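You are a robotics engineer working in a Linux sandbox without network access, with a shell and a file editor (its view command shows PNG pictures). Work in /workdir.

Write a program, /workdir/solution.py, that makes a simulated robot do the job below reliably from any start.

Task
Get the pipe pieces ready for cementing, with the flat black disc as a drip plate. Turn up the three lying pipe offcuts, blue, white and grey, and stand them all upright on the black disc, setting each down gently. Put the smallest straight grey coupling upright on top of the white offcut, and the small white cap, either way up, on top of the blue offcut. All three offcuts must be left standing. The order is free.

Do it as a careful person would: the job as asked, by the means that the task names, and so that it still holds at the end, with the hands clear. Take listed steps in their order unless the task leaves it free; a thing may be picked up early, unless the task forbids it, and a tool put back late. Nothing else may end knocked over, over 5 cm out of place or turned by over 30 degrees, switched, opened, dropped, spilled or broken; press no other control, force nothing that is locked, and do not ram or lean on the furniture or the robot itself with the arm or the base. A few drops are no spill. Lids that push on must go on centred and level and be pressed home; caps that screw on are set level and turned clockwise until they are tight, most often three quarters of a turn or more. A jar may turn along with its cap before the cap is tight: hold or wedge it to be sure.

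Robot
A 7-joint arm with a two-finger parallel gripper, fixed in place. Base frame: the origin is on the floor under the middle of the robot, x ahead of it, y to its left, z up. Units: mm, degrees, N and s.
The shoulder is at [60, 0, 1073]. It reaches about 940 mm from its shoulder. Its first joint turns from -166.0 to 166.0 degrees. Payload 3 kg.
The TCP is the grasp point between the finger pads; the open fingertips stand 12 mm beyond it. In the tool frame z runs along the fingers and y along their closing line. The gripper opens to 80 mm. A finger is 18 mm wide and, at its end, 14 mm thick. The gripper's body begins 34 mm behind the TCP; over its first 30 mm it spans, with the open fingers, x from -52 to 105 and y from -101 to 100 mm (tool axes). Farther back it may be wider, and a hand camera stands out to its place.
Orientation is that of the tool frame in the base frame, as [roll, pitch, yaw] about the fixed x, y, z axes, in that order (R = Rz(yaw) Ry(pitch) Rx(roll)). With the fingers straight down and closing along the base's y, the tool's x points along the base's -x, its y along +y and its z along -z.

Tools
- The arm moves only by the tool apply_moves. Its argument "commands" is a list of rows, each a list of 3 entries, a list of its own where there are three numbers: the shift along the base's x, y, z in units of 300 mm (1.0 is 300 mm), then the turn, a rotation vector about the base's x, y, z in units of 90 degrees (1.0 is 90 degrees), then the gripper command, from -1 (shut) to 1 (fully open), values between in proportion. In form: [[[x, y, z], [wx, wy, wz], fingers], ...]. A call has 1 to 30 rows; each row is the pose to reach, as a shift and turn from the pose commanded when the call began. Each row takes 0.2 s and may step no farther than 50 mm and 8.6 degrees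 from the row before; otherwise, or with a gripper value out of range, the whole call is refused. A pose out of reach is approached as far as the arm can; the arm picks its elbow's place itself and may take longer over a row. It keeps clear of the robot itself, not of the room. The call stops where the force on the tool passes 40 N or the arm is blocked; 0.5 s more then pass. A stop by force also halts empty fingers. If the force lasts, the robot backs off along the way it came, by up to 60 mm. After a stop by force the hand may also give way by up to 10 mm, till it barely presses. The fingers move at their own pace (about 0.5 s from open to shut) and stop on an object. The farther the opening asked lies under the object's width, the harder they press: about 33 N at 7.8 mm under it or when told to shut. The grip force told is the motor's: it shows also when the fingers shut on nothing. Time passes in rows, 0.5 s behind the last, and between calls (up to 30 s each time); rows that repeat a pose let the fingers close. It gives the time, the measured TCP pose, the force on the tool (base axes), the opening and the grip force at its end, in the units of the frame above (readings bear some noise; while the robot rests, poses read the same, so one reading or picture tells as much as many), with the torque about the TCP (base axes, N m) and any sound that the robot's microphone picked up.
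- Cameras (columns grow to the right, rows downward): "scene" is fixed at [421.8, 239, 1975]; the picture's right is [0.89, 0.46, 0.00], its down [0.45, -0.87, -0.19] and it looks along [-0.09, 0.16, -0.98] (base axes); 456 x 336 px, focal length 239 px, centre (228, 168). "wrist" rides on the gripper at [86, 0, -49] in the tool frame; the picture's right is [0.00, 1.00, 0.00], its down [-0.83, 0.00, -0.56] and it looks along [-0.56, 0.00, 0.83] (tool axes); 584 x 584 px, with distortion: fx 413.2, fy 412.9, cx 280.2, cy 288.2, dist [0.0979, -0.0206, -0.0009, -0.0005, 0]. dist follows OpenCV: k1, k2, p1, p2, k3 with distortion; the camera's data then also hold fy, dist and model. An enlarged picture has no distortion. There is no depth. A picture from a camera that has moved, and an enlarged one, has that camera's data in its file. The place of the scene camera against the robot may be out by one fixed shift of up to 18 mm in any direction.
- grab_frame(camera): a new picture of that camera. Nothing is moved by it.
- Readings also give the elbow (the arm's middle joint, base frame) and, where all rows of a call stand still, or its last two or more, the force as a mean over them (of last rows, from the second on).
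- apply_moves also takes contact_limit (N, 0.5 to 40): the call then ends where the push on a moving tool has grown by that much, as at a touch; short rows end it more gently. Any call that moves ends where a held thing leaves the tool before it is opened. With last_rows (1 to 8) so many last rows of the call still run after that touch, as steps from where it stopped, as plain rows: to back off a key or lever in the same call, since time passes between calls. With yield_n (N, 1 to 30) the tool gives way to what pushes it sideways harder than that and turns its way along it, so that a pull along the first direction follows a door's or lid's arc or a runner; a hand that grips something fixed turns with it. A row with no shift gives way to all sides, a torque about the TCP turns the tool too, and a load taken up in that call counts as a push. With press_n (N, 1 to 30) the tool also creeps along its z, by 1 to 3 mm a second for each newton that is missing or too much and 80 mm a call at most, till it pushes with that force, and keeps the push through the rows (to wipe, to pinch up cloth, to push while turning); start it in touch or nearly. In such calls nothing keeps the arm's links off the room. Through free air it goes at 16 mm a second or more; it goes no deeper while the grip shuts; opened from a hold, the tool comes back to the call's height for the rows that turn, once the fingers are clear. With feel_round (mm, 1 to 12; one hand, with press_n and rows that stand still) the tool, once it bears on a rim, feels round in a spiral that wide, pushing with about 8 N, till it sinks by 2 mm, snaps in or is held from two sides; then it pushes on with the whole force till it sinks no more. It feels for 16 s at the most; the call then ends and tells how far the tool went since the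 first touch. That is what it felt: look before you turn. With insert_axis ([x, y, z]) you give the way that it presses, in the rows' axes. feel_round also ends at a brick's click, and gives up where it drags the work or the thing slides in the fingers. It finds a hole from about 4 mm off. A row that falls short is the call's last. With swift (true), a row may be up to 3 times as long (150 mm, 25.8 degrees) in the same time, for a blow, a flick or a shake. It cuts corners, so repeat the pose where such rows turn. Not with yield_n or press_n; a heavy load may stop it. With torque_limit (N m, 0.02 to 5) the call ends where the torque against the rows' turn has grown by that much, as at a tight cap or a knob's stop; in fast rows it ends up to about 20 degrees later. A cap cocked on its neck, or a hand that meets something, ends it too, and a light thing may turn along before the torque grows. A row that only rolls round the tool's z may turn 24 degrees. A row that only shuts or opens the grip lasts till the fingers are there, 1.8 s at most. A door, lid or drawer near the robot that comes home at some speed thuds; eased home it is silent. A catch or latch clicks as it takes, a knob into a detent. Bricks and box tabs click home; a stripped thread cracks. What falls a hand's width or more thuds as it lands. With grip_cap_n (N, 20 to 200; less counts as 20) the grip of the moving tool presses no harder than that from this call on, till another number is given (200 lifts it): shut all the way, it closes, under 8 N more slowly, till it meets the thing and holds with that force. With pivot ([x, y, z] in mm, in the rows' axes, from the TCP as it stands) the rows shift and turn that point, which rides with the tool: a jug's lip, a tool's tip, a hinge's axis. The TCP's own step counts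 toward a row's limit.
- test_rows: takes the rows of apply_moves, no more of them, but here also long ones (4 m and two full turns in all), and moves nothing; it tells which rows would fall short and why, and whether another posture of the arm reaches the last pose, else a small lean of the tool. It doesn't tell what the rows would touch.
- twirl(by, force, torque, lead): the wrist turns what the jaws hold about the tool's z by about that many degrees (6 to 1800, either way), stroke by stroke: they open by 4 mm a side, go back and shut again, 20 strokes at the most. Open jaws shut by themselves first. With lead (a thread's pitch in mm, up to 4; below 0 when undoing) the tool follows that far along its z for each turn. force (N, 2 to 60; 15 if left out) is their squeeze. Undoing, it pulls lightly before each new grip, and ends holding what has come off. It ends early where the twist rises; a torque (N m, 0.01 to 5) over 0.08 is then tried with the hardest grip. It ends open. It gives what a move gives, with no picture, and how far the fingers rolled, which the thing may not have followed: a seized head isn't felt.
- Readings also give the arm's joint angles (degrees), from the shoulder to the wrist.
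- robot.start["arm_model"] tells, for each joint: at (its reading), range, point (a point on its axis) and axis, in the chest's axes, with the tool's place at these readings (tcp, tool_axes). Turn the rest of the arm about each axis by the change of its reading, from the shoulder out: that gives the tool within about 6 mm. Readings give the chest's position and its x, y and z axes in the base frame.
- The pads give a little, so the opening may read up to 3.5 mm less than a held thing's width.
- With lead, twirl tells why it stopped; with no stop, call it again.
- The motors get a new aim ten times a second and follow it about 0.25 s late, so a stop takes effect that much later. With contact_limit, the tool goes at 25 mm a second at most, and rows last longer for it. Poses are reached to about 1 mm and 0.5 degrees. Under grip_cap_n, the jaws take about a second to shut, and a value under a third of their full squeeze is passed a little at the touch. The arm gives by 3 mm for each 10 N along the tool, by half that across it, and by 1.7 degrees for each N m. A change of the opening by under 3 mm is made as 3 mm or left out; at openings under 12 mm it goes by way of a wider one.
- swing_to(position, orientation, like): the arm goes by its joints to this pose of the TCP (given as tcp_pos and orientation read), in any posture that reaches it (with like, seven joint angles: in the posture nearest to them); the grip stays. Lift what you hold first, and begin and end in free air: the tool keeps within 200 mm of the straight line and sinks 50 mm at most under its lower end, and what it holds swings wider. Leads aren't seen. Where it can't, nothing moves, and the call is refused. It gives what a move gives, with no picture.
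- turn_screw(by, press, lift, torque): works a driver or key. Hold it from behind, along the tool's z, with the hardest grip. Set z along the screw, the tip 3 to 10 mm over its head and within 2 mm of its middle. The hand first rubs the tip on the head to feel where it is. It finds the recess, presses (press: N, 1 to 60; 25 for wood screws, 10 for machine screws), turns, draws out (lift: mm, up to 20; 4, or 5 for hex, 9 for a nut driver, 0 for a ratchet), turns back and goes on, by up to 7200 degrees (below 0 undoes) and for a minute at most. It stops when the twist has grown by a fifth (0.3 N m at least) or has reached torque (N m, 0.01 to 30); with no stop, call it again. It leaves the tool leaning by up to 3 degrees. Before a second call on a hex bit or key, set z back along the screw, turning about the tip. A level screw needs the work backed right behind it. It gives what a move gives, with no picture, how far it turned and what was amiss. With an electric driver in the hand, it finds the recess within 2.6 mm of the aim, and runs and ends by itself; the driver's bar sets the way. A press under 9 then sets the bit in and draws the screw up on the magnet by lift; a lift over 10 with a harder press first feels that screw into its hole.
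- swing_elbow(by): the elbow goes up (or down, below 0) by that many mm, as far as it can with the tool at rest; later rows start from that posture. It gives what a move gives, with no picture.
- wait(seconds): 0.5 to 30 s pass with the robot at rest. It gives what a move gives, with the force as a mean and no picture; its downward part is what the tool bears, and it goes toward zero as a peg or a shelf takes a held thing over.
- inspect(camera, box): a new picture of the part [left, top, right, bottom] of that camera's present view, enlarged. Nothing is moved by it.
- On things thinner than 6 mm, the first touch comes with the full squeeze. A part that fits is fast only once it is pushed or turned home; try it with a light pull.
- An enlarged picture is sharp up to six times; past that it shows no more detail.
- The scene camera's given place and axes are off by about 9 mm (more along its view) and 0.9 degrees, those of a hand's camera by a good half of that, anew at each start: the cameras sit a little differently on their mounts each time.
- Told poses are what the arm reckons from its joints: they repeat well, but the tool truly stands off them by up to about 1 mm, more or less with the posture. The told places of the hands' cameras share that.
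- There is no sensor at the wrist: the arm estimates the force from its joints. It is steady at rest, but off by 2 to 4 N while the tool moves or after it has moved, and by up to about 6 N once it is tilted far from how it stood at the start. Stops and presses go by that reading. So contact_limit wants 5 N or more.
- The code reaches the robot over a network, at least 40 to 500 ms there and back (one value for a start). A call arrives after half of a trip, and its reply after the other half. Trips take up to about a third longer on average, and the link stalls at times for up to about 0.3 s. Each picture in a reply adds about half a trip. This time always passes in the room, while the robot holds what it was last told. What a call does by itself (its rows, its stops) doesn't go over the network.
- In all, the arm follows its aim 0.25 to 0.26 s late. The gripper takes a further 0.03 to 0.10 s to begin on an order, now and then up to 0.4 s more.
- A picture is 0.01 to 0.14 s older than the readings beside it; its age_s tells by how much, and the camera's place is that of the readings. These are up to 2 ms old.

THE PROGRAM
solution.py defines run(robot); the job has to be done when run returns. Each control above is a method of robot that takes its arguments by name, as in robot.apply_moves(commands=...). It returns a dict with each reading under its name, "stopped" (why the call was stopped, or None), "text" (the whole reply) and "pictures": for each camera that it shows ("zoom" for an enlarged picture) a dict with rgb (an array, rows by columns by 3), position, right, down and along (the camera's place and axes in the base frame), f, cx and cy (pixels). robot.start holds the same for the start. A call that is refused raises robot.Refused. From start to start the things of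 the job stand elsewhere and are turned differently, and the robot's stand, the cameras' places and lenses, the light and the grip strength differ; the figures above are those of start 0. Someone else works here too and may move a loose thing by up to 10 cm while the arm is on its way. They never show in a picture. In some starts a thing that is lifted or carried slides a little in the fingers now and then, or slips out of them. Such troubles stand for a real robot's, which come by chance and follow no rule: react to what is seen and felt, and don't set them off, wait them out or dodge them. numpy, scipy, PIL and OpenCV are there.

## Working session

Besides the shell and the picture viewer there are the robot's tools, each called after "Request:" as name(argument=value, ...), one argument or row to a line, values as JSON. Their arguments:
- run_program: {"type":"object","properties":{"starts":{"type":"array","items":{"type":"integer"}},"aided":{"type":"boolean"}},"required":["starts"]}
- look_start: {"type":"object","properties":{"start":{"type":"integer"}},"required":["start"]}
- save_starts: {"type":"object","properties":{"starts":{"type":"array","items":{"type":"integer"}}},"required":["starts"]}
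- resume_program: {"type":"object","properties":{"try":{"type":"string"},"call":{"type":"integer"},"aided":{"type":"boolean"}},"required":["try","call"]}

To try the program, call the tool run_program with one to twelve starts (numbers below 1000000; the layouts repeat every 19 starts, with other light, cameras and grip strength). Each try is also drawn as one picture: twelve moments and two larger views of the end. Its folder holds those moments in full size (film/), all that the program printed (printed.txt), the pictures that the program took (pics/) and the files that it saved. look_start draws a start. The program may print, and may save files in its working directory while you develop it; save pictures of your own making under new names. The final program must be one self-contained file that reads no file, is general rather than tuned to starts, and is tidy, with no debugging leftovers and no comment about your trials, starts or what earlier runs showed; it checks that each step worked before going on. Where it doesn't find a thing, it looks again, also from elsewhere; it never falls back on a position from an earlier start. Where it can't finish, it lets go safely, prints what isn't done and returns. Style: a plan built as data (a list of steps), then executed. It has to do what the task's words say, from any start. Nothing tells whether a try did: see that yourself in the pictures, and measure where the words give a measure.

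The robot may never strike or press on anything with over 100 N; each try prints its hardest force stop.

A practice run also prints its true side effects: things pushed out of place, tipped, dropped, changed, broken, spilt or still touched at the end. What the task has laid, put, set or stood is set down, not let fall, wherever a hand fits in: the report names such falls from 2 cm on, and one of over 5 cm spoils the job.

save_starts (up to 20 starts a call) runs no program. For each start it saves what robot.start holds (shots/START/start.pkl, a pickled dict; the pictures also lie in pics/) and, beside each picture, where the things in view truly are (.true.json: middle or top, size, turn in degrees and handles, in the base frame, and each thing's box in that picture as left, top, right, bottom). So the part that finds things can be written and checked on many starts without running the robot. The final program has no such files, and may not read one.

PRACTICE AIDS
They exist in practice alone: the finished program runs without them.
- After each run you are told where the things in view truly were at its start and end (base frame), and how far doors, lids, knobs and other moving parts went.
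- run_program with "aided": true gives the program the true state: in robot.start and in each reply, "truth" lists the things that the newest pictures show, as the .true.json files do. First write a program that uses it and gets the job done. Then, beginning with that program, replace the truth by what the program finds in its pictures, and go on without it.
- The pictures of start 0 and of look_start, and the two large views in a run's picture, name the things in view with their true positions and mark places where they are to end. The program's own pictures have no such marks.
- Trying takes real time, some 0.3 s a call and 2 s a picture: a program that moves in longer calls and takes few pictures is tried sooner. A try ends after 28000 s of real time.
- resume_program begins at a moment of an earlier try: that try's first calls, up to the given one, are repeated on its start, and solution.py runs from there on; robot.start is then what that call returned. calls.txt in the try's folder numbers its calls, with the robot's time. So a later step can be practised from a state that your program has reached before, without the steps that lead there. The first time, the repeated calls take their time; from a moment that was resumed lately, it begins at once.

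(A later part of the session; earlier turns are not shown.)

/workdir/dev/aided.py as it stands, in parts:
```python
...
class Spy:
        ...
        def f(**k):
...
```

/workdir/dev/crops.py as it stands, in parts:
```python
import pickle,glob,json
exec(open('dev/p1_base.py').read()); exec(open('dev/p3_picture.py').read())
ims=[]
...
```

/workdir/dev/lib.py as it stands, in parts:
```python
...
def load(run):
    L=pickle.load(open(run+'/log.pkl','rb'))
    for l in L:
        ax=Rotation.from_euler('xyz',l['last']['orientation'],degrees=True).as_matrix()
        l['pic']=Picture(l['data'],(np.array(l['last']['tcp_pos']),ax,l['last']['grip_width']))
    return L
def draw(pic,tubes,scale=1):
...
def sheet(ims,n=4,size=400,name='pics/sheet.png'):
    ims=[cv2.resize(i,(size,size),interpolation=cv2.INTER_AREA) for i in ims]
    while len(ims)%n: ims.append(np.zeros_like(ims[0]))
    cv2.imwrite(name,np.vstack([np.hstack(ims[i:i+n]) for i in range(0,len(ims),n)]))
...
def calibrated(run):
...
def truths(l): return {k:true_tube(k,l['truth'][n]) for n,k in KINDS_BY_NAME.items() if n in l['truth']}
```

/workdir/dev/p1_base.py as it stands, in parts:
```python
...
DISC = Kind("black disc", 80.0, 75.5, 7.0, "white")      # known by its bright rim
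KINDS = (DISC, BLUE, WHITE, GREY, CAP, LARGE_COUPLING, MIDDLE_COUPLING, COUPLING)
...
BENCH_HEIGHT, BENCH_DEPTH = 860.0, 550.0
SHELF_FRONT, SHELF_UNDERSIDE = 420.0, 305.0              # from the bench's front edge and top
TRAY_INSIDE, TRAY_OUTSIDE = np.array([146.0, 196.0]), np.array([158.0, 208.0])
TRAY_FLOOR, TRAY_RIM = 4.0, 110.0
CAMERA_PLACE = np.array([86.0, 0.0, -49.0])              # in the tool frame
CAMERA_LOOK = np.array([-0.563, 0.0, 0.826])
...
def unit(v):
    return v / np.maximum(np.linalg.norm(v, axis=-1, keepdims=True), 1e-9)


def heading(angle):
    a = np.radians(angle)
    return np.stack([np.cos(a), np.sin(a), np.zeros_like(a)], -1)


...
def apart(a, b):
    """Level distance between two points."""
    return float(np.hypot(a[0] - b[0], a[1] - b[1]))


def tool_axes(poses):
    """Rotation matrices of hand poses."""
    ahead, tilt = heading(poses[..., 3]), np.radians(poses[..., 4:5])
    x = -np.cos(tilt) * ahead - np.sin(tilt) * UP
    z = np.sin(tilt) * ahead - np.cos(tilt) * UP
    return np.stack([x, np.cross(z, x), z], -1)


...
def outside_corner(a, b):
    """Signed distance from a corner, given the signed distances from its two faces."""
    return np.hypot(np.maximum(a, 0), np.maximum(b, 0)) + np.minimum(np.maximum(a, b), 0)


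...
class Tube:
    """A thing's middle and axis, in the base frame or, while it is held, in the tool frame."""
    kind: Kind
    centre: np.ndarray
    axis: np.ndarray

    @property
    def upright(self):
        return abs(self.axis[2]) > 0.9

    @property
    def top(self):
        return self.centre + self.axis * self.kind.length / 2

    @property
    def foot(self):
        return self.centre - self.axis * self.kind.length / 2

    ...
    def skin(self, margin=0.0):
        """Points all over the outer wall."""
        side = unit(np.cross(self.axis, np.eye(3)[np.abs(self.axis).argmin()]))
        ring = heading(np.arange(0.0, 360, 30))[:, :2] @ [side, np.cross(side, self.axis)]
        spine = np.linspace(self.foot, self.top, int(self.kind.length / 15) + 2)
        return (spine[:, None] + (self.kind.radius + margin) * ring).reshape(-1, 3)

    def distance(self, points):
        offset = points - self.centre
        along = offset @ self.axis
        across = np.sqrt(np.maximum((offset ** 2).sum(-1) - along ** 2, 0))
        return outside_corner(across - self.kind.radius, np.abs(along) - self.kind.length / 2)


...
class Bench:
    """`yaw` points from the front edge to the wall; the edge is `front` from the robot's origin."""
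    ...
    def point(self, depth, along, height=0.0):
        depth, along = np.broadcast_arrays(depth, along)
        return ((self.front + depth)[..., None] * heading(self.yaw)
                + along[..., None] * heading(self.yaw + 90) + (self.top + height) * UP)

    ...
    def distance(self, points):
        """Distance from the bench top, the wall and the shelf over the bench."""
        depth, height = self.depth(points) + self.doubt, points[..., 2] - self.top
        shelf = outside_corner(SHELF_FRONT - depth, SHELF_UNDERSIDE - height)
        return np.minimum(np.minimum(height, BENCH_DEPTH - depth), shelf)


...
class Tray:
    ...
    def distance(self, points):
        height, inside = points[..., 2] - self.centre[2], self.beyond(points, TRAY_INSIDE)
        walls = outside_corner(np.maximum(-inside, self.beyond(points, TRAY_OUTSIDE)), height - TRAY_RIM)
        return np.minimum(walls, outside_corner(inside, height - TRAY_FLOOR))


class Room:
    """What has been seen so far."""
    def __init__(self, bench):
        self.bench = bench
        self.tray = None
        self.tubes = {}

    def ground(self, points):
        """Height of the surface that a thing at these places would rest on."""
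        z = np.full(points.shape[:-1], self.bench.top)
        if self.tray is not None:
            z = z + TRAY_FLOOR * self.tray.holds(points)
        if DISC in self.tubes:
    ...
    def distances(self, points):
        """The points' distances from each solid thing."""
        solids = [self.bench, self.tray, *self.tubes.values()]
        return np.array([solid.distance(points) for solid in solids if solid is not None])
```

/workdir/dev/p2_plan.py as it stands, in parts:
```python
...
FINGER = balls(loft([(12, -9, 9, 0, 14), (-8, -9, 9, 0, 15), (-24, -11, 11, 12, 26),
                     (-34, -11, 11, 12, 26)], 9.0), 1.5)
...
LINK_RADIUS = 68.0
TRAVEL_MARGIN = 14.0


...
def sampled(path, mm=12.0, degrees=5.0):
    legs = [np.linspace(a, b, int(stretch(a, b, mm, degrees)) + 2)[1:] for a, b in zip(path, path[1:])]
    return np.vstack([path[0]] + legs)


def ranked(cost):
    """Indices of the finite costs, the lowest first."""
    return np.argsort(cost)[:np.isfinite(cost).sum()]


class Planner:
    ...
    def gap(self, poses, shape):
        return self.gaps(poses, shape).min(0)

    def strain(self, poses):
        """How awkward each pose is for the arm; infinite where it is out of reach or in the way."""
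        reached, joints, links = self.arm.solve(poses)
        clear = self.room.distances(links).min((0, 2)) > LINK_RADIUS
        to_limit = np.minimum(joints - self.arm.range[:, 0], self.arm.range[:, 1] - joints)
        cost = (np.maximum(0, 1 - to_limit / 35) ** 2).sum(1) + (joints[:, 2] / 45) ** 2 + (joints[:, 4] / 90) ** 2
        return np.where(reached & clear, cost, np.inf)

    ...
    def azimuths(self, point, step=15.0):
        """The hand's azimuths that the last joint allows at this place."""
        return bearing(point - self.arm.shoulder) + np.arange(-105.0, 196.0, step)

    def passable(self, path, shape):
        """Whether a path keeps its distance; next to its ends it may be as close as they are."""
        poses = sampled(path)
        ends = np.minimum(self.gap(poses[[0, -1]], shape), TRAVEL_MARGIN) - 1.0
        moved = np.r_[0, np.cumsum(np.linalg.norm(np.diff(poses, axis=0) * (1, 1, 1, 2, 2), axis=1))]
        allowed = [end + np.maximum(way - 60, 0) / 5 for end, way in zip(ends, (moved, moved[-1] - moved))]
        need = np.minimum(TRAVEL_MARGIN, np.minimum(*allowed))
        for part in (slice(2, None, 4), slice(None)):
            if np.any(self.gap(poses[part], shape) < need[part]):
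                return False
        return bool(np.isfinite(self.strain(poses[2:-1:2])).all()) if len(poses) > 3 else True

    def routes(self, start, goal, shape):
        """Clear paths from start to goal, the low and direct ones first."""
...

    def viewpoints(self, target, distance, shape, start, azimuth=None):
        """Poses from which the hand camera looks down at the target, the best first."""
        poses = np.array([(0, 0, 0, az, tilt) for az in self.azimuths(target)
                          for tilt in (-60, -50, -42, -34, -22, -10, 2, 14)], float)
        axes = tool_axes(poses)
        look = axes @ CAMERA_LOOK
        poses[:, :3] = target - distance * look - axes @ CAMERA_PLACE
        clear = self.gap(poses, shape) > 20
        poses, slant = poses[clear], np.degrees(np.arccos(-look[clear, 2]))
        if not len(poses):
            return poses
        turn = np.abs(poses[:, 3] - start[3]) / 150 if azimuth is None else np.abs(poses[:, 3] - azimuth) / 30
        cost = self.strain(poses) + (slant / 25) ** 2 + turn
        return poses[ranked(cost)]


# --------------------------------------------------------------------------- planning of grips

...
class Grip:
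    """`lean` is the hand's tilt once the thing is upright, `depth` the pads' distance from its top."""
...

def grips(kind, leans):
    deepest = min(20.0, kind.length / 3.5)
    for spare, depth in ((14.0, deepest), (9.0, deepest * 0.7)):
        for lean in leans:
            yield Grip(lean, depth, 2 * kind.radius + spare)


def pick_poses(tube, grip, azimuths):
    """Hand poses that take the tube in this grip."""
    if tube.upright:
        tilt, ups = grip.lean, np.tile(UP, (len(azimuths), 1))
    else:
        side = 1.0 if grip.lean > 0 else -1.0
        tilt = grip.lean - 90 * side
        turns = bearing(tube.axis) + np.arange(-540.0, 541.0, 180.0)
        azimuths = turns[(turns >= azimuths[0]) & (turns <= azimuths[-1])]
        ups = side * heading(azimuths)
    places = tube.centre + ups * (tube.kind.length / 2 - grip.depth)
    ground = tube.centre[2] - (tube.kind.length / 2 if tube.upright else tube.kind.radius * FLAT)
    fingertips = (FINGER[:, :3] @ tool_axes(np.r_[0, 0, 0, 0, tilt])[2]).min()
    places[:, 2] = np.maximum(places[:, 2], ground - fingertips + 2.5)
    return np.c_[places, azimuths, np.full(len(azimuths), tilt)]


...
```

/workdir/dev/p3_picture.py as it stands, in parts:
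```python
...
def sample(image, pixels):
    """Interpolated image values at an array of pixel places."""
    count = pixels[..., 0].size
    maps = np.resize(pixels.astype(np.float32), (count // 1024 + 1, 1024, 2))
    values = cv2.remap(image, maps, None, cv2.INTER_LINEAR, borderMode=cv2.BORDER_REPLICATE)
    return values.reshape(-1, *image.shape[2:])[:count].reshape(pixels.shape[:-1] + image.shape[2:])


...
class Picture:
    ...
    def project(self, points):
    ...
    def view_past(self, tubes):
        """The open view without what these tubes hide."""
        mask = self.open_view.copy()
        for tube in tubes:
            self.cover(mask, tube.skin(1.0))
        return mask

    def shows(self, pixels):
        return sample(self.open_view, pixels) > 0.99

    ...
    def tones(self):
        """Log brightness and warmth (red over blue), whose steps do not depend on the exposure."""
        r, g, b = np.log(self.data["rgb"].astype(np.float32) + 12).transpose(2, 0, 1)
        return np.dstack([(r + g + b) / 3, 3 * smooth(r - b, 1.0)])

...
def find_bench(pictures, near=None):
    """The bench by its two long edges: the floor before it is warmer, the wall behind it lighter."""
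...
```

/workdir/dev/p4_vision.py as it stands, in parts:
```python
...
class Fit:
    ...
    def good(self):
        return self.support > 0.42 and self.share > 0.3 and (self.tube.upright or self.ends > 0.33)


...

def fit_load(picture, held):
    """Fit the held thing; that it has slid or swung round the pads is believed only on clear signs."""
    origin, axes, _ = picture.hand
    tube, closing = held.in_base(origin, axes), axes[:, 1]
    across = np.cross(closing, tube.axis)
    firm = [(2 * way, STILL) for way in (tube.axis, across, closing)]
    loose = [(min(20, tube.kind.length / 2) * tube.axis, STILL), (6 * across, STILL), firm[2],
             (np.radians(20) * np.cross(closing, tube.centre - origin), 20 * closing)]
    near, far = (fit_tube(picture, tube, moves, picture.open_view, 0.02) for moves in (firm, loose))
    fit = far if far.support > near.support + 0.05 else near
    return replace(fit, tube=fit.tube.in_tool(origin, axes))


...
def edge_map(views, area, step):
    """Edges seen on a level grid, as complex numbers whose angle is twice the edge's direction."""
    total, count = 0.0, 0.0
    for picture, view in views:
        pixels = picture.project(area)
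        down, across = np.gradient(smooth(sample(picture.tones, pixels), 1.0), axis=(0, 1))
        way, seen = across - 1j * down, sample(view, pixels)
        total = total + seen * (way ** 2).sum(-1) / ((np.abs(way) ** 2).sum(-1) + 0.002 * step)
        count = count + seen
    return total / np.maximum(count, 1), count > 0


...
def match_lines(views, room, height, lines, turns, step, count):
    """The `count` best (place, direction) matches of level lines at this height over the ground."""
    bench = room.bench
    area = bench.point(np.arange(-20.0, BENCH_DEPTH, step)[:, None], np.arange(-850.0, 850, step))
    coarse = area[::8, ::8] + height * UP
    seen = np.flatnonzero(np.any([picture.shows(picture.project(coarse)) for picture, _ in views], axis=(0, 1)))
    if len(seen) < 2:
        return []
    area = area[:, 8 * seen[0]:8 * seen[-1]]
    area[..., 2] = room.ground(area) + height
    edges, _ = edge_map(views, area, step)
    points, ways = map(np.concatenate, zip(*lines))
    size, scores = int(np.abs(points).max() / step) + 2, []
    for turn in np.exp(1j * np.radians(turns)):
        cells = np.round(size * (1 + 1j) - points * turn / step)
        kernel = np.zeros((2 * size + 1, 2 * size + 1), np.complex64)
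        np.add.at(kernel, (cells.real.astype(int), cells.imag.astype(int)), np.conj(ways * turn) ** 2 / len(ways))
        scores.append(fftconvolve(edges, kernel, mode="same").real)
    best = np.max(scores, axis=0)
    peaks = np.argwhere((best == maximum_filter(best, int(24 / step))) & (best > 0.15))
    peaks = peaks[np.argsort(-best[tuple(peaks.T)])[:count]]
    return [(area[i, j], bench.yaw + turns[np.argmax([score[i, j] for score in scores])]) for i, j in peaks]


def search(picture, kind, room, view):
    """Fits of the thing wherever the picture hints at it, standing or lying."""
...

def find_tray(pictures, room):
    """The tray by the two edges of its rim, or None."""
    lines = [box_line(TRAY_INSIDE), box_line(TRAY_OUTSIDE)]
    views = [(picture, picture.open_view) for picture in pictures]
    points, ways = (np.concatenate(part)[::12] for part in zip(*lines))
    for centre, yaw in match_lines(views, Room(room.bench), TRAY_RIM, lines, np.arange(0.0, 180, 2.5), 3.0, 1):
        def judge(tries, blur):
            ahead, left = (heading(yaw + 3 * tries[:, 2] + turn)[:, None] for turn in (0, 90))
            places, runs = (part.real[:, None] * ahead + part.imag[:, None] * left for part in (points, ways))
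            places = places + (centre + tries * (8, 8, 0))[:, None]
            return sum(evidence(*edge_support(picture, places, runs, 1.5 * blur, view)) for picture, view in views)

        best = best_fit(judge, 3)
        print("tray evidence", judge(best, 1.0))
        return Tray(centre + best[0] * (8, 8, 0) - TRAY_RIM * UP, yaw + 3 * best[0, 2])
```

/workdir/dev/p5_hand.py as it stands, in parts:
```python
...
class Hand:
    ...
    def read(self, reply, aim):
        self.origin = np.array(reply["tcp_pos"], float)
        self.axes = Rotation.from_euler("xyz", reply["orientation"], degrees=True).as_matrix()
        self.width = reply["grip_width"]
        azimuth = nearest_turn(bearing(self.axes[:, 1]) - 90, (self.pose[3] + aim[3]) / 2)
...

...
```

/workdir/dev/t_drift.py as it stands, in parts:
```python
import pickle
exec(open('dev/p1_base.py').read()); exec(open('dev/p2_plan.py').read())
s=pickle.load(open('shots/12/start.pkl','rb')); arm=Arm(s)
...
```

```bash
cd /workdir && mkdir -p dev/old && cp dev/p[1-6]_*.py dev/aided.py dev/old/ && python - <<'E'
import re
def sub(path, old, new, count=1):
    s=open(path).read()
    assert s.count(old)>=1, (path, old)
    open(path,'w').write(s.replace(old,new,count))

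# ---- base
p='dev/p1_base.py'
sub(p,'''        """Distance from the bench top, the wall and the shelf over the bench."""
        depth, height = self.depth(points) + self.doubt, points[..., 2] - self.top
        shelf = outside_corner(SHELF_FRONT - depth, SHELF_UNDERSIDE - height)
        return np.minimum(np.minimum(height, BENCH_DEPTH - depth), shelf)
''','''        """Distance from the wall and the shelf over the bench."""
        depth, height = self.depth(points) + self.doubt, points[..., 2] - self.top
        return np.minimum(BENCH_DEPTH - depth, outside_corner(SHELF_FRONT - depth, SHELF_UNDERSIDE - height))
''')
sub(p,'''    def distance(self, points):
        """Distance from the wall''','''    def along(self, points):
        return points @ heading(self.yaw + 90)

    def distance(self, points):
        """Distance from the wall''')
sub(p,'''    centre: np.ndarray
    yaw: float

    def beyond''','''    centre: np.ndarray
    yaw: float
    doubt: float = 0.0

    def beyond''')
sub(p,'''        return np.minimum(walls, outside_corner(inside, height - TRAY_FLOOR))''','''        return np.minimum(walls, outside_corner(inside, height - TRAY_FLOOR)) - self.doubt''')
sub(p,'''        self.tubes = {}

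''','''        self.tubes = {}
        self.doubtful = set()           # things that may not be where `tubes` has them
        self.lookalikes = []            # parts of other fittings that pass for a lying coupling
        self.span = (0.0, 0.0)          # the stretch along the bench on which things were seen
        self.warmth = 0.0               # the bench top's colour in this light

''')
sub(p,'''        """The points' distances from each solid thing."""
        solids = [self.bench, self.tray, *self.tubes.values()]
        return np.array([solid.distance(points) for solid in solids if solid is not None])
''','''        """The points' distances from the bench top, then from each other solid thing."""
        solids = [solid for solid in (self.bench, self.tray, *self.tubes.values()) if solid is not None]
        return np.array([points[..., 2] - self.bench.top] + [solid.distance(points) for solid in solids])

    def stands_on(self, kind, base):
        if kind not in self.tubes or base not in self.tubes:
            return False
        upper, lower = self.tubes[kind], self.tubes[base]
        leeway = base.bore - kind.radius if base == DISC else 6.0
        return (upper.upright and lower.upright and abs(upper.foot[2] - lower.top[2]) < 4
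                and apart(upper.foot, lower.top) < leeway)

    def note(self, tube):
        """Take a sighting as certain; it also bears out the offcut that the thing stands on."""
        self.tubes[tube.kind] = tube
        self.doubtful -= {tube.kind} | {base for base in self.tubes if base != DISC and self.stands_on(tube.kind, base)}
''')
sub(p,'''    def distance(self, points):
        offset = points - self.centre
        along''','''    def overlaps(self, other):
        return DISC not in (self.kind, other.kind) and self.distance(other.skin(-6.0)).min() < 0

    def distance(self, points):
        offset = points - self.centre
        along''')

# ---- planner
p='dev/p2_plan.py'
sub(p,'''TRAVEL_MARGIN = 14.0
''','''TRAVEL_MARGIN, HEADROOM = 14.0, 42.0                     # from things, and over the bench top
''')
sub(p,'''        poses = sampled(path)
        ends = np.minimum(self.gap(poses[[0, -1]], shape), TRAVEL_MARGIN) - 1.0
        moved = np.r_[0, np.cumsum(np.linalg.norm(np.diff(poses, axis=0) * (1, 1, 1, 2, 2), axis=1))]
        allowed = [end + np.maximum(way - 60, 0) / 5 for end, way in zip(ends, (moved, moved[-1] - moved))]
        need = np.minimum(TRAVEL_MARGIN, np.minimum(*allowed))
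        for part in (slice(2, None, 4), slice(None)):
            if np.any(self.gap(poses[part], shape) < need[part]):
                return False
''','''        poses = sampled(path)
        ends = self.gaps(poses[[0, -1]], shape)
        margins = np.r_[HEADROOM, np.full(len(ends) - 1, TRAVEL_MARGIN)][:, None]
        moved = np.r_[0, np.cumsum(np.linalg.norm(np.diff(poses, axis=0) * (1, 1, 1, 2, 2), axis=1))]
        allowed = [np.minimum(end[:, None], margins) - 1.0 + margins * np.maximum(way - 60, 0) / 70
                   for end, way in zip(ends.T, (moved, moved[-1] - moved))]
        need = np.minimum(margins, np.minimum(*allowed))
        for part in (slice(2, None, 4), slice(None)):
            if np.any(self.gaps(poses[part], shape) < need[:, part]):
                return False
''')
s=open(p).read()
a=s.index('    def viewpoints('); b=s.index('# --------------------------------------------------------------------------- planning of grips')
s=s[:a]+'''    def viewpoints(self, target, distance, slant, azimuth, shape):
        """Poses from which the hand camera looks at the target, about as asked, the best first."""
        choices = np.array(list(itertools.product(self.azimuths(target), (-62, -48, -34, -22, -10, 2, 14),
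                                                  (0.8, 1.0, 1.25))))
        poses = np.c_[np.zeros((len(choices), 3)), choices[:, :2]]
        axes = tool_axes(poses)
        look = axes @ CAMERA_LOOK
        poses[:, :3] = target - distance * choices[:, 2:] * look - axes @ CAMERA_PLACE
        cost = (((np.degrees(np.arccos(-look[:, 2])) - slant) / 22) ** 2 + np.abs(poses[:, 3] - azimuth) / 60
                + 4 * np.abs(choices[:, 2] - 1))
        gaps = self.gaps(poses, shape)
        clear = (gaps[0] > HEADROOM) & (gaps.min(0) > 22)
        if not clear.any():
            return poses[clear]
        return poses[clear][ranked(cost[clear] + self.strain(poses[clear]))]


'''+s[b:]
a=s.index('def grips('); b=s.index('def pick_poses')
s=s[:a]+'''def fingertips(tilt):
    """How far the fingers reach below the TCP at this tilt, with a little to spare."""
    return 2.5 - (FINGER[:, :3] @ tool_axes(np.r_[0, 0, 0, 0, tilt])[2]).min()


def grips(kind, leans):
    """The grips with these leans, first with room to spare and then in a tighter form."""
    for spare, part in ((14.0, 1.0), (9.0, 0.7)):
        for lean in leans:
            depth = min(part * min(20.0, kind.length / 3.5), kind.length - fingertips(lean))
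            yield Grip(lean, depth, 2 * kind.radius + spare)


def release_opening(kind):
    return 2 * kind.radius + 13.0


'''+s[b:]
s=s.replace('''    fingertips = (FINGER[:, :3] @ tool_axes(np.r_[0, 0, 0, 0, tilt])[2]).min()
    places[:, 2] = np.maximum(places[:, 2], ground - fingertips + 2.5)
''','''    places[:, 2] = np.maximum(places[:, 2], ground + fingertips(tilt))
''')
open(p,'w').write(s)

# ---- vision
p='dev/p4_vision.py'
sub(p,'''    return total / np.maximum(count, 1), count > 0''','''    return total / np.maximum(count, 1)''')
sub(p,'''    edges, _ = edge_map(views, area, step)''','''    edges = edge_map(views, area, step)''')
sub(p,'''        return self.support > 0.42 and self.share > 0.3 and (self.tube.upright or self.ends > 0.33)
''','''        """Enough for a thing that was expected here."""
        return self.support > 0.45 and self.share > 0.35 and (self.tube.upright or self.ends > 0.33)

    @property
    def clear(self):
        """Enough for a thing that might be anywhere."""
        return self.good and self.support > 0.54 and self.share > 0.6
''')
sub(p,'''def fit_load(''','''def has_its_colour(picture, tube, view, bench_warmth):
    """Whether the face that the tube turns to the camera has the colour of its kind."""
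    toward = unit(picture.origin - tube.top)
    if tube.upright and toward[2] > 0.5:
        points = tube.top + (tube.kind.radius + tube.kind.bore) / 2 * heading(np.arange(0.0, 360, 15))
    else:
        points = np.linspace(tube.foot, tube.top, 12)[1:-1] + 0.9 * tube.kind.radius * toward
    pixels = picture.project(points)
    pixels = pixels[sample(view, pixels) > 0.5]
    if len(pixels) < 3:
        return False
    brightness, warmth = np.median(sample(picture.tones, pixels), axis=0) - (4.8, bench_warmth - 0.3)
    paleness = brightness + 1.5 * warmth
    return {"blue": warmth < -1.2, "white": paleness > -0.15, "grey": warmth > -1.2 and paleness < 0.2}[tube.kind.colour]


def fit_load(''')
s=open(p).read()
a=s.index('def find_tray(')
s=s[:a]+'''def candidates(pictures, kinds, room, hiding=()):
    """Fits of these things in the right colours and clear of the `hiding` tubes, the best first."""
    fits = []
    for picture in pictures:
        view = picture.view_past(hiding)
        fits += [fit for kind in kinds for fit in search(picture, kind, room, view)
                 if fit.good and not any(fit.tube.overlaps(tube) for tube in hiding)
                 and (kind == DISC or has_its_colour(picture, fit.tube, view, room.warmth))]
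    return sorted(fits, key=lambda fit: -fit.support)


def assign(fits):
    """One tube of each kind, no two in one place."""
    found = {}
    for fit in fits:
        if fit.clear and not any(fit.tube.overlaps(tube) for tube in found.values()):
            found.setdefault(fit.tube.kind, fit.tube)
    return found


'''+s[a:]
s=s.replace('''        print("tray evidence", judge(best, 1.0))
''','')
open(p,'w').write(s)
E
cat > dev/t_survey.py <<'E'
exec(open('dev/lib.py').read())
cal=sys.argv[1]=='cal'
for run in sys.argv[2:]:
    L=calibrated(run) if cal else load(run); print(run)
    S=[l for l in L if l['tag']=='survey']; P=[l['pic'] for l in S]
    tr=S[-1]['truth']['tray']; yaw=(tr['yaw']-3+180)%360; yaw=yaw-360*(yaw>180)
    b=find_bench(P,Bench(yaw,np.array(tr['centre'])@heading(yaw)-240)); room=Room(b)
    t0=time.time(); room.tray=find_tray(P,room); print('  tray',room.tray.centre-tr['centre'],(room.tray.yaw-tr['yaw']+90)%180-90,round(time.time()-t0,1),'front err',b.front-(np.array(tr['centre'])@heading(yaw)-240))
    grid=b.point(np.arange(40.,400,20)[:,None],np.arange(-600.,600,20)).reshape(-1,3); grid=grid[room.tray.beyond(grid,TRAY_OUTSIDE)>80]
    w=np.concatenate([sample(p.tones,p.project(grid))[p.shows(p.project(grid))] for p in P]); print('  warmth',np.median(w,0),np.median([np.median(p.tones[:400],(0,1)) for p in P],0))
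    room.warmth=np.median([np.median(p.tones[:400,:,1]) for p in P])
    T=truths(S[-1]); t0=time.time()
    F=candidates(P,KINDS,room); found=assign(F)
    print('  ',round(time.time()-t0,1),{k.name:(round(apart(found[k].centre,T[k].centre),1),round(float([f.support for f in F if f.tube is found[k]][0]),2)) if k in found else None for k in KINDS})
    print('   false',[(f.tube.kind.name,int(f.tube.upright),round(float(f.support),2),round(float(f.ends),2)) for f in F if f.clear and not any(f.tube.overlaps(t) for t in found.values()) and f.tube.kind!=DISC])
E
python dev/t_survey.py raw runs/009_start12 runs/010_start? & python dev/t_survey.py cal runs/009_start12 runs/010_start? > /tmp/cal.txt; wait; cat /tmp/cal.txt
```

```text
runs/009_start12
  tray [  1.31   6.25 -55.  ] -0.2144584722628906 1.1 front err 6.0
  warmth [4.63 0.58] [4.49 0.51]
   13.2 {'black disc': (5.4, 0.8), 'blue offcut': (7.3, 0.78), 'white offcut': (7.8, 0.66), 'grey offcut': (8.2, 0.63), 'white cap': None, 'large coupling': (8.1, 0.69), 'middle coupling': (9.0, 0.67), 'smallest coupling': (8.2, 0.68)}
   false [('large coupling', 0, 0.54, 0.55)]
runs/010_start0
  tray [  4.07  -3.31 -55.  ] 0.08206461575286994 1.0 front err 30.0
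  warmth [4.47 0.49] [4.13 0.39]
   15.0 {'black disc': (5.0, 0.7), 'blue offcut': (4.2, 0.75), 'white offcut': (1.8, 0.57), 'grey offcut': (2.2, 0.62), 'white cap': (2.7, 0.75), 'large coupling': (6.4, 0.72), 'middle coupling': (9.2, 0.68), 'smallest coupling': (7.8, 0.69)}
   false [('smallest coupling', 0, 0.56, 0.36), ('middle coupling', 0, 0.56, 0.38), ('middle coupling', 0, 0.55, 0.38)]
runs/010_start1
  tray [  3.54  -2.74 -55.  ] -0.2735135086028322 1.2 front err 8.0
  warmth [4.47 0.52] [4.21 0.38]
   15.8 {'black disc': (2.4, 0.68), 'blue offcut': (6.7, 0.76), 'white offcut': (8.9, 0.68), 'grey offcut': (7.4, 0.64), 'white cap': (4.4, 0.79), 'large coupling': (469.1, 0.72), 'middle coupling': (3.7, 0.67), 'smallest coupling': (4.2, 0.68)}
   false [('large coupling', 1, 0.7, 0.59), ('large coupling', 1, 0.65, 0.54), ('grey offcut', 1, 0.59, 0.57), ('middle coupling', 0, 0.58, 0.68), ('grey offcut', 1, 0.56, 0.42), ('middle coupling', 1, 0.56, 0.52), ('middle coupling', 0, 0.54, 0.41)]
runs/010_start2
  tray [ -5.63   0.47 -55.  ] -0.30774587742803305 1.1 front err 14.0
  warmth [4.39 0.87] [4.17 0.78]
   15.9 {'black disc': (4.3, 0.66), 'blue offcut': (8.4, 0.77), 'white offcut': (8.0, 0.62), 'grey offcut': (8.3, 0.63), 'white cap': (9.6, 0.72), 'large coupling': (8.1, 0.67), 'middle coupling': (10.0, 0.66), 'smallest coupling': (8.9, 0.67)}
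   false [('large coupling', 0, 0.55, 0.41)]
runs/010_start3
  tray [ -0.93  -0.56 -55.  ] -0.24512861970265476 1.2 front err 14.0
  warmth [4.6  0.68] [4.44 0.6 ]
   14.8 {'black disc': (1.2, 0.78), 'blue offcut': (3.5, 0.79), 'white offcut': (3.3, 0.63), 'grey offcut': (4.1, 0.66), 'white cap': (3.4, 0.76), 'large coupling': (1.9, 0.75), 'middle coupling': (3.7, 0.69), 'smallest coupling': (2.6, 0.72)}
   false [('middle coupling', 0, 0.58, 0.4), ('grey offcut', 0, 0.56, 0.45)]
runs/009_start12
  tray [ -0.4    0.13 -55.  ] -0.3539842871722385 1.1 front err 4.0
  warmth [4.63 0.58] [4.49 0.51]
   13.5 {'black disc': (1.0, 0.8), 'blue offcut': (1.0, 0.79), 'white offcut': (1.0, 0.66), 'grey offcut': (1.3, 0.64), 'white cap': (1.9, 0.65), 'large coupling': (0.9, 0.7), 'middle coupling': (1.8, 0.67), 'smallest coupling': (1.5, 0.68)}
   false [('large coupling', 0, 0.55, 0.4), ('large coupling', 0, 0.55, 0.55)]
runs/010_start0
  tray [  0.07   0.58 -55.  ] 0.27250536136307346 1.1 front err 10.0
  warmth [4.47 0.5 ] [4.13 0.39]
   15.5 {'black disc': (1.2, 0.8), 'blue offcut': (1.6, 0.79), 'white offcut': (0.5, 0.66), 'grey offcut': (0.8, 0.67), 'white cap': (1.2, 0.76), 'large coupling': (1.0, 0.75), 'middle coupling': (1.1, 0.68), 'smallest coupling': (0.5, 0.69)}
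   false [('smallest coupling', 0, 0.56, 0.36), ('middle coupling', 0, 0.56, 0.39), ('middle coupling', 0, 0.55, 0.37)]
runs/010_start1
  tray [  1.13  -0.16 -55.  ] -0.016722626648288497 1.3 front err 8.0
  warmth [4.47 0.51] [4.21 0.38]
   16.3 {'black disc': (1.5, 0.79), 'blue offcut': (0.7, 0.77), 'white offcut': (1.3, 0.73), 'grey offcut': (0.9, 0.65), 'white cap': (0.4, 0.78), 'large coupling': (1.8, 0.71), 'middle coupling': (1.0, 0.68), 'smallest coupling': (1.2, 0.68)}
   false [('large coupling', 0, 0.71, 0.34), ('middle coupling', 0, 0.55, 0.41), ('middle coupling', 0, 0.54, 0.49)]
runs/010_start2
  tray [  0.76   0.52 -55.  ] -0.05424144228743444 1.2 front err 4.0
  warmth [4.4  0.87] [4.17 0.78]
   16.1 {'black disc': (0.6, 0.78), 'blue offcut': (1.1, 0.79), 'white offcut': (1.2, 0.66), 'grey offcut': (1.1, 0.65), 'white cap': (1.4, 0.72), 'large coupling': (0.3, 0.69), 'middle coupling': (0.7, 0.66), 'smallest coupling': (0.8, 0.69)}
   false [('large coupling', 0, 0.55, 0.44)]
runs/010_start3
  tray [  0.56   0.04 -55.  ] -0.10041310055709118 1.1 front err 8.0
  warmth [4.6  0.68] [4.44 0.6 ]
   14.9 {'black disc': (1.0, 0.81), 'blue offcut': (0.4, 0.81), 'white offcut': (0.9, 0.65), 'grey offcut': (0.3, 0.67), 'white cap': (1.0, 0.77), 'large coupling': (1.1, 0.74), 'middle coupling': (0.8, 0.69), 'smallest coupling': (1.4, 0.73)}
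   false [('middle coupling', 0, 0.57, 0.39), ('grey offcut', 0, 0.56, 0.46)]
```

```bash
cd /workdir && cat > dev/t_false.py <<'E'
exec(open('dev/lib.py').read())
ims=[]
for mode,run in (('raw','runs/010_start1'),('cal','runs/010_start1'),('cal','runs/010_start3'),('cal','runs/010_start0')):
    L=calibrated(run) if mode=='cal' else load(run)
    S=[l for l in L if l['tag']=='survey']; P=[l['pic'] for l in S]
    tr=S[-1]['truth']['tray']; yaw=(tr['yaw']-3+180)%360; yaw=yaw-360*(yaw>180)
    b=find_bench(P,Bench(yaw,np.array(tr['centre'])@heading(yaw)-240)); room=Room(b); room.tray=find_tray(P,room)
    room.warmth=np.median([np.median(p.tones[:400,:,1]) for p in P]); T=truths(S[-1])
    for p in P:
        for f in candidates([p],KINDS,room):
            if f.clear and apart(f.tube.centre,T[f.tube.kind].centre)>15 and (f.support>.555):
                im=draw(p,[f.tube],3); u,v=(p.project(f.tube.centre)*3).astype(int); im=np.pad(im,((200,200),(200,200),(0,0)))[v:v+400,u:u+400].copy()
                cv2.putText(im,f"{mode} {f.tube.kind.name} {f.support:.2f} {f.ends:.2f}",(5,25),0,.7,(0,255,255),2); ims.append(im)
print(len(ims)); sheet(ims[:30],6,250)
E
python dev/t_false.py
```

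```text
19
```

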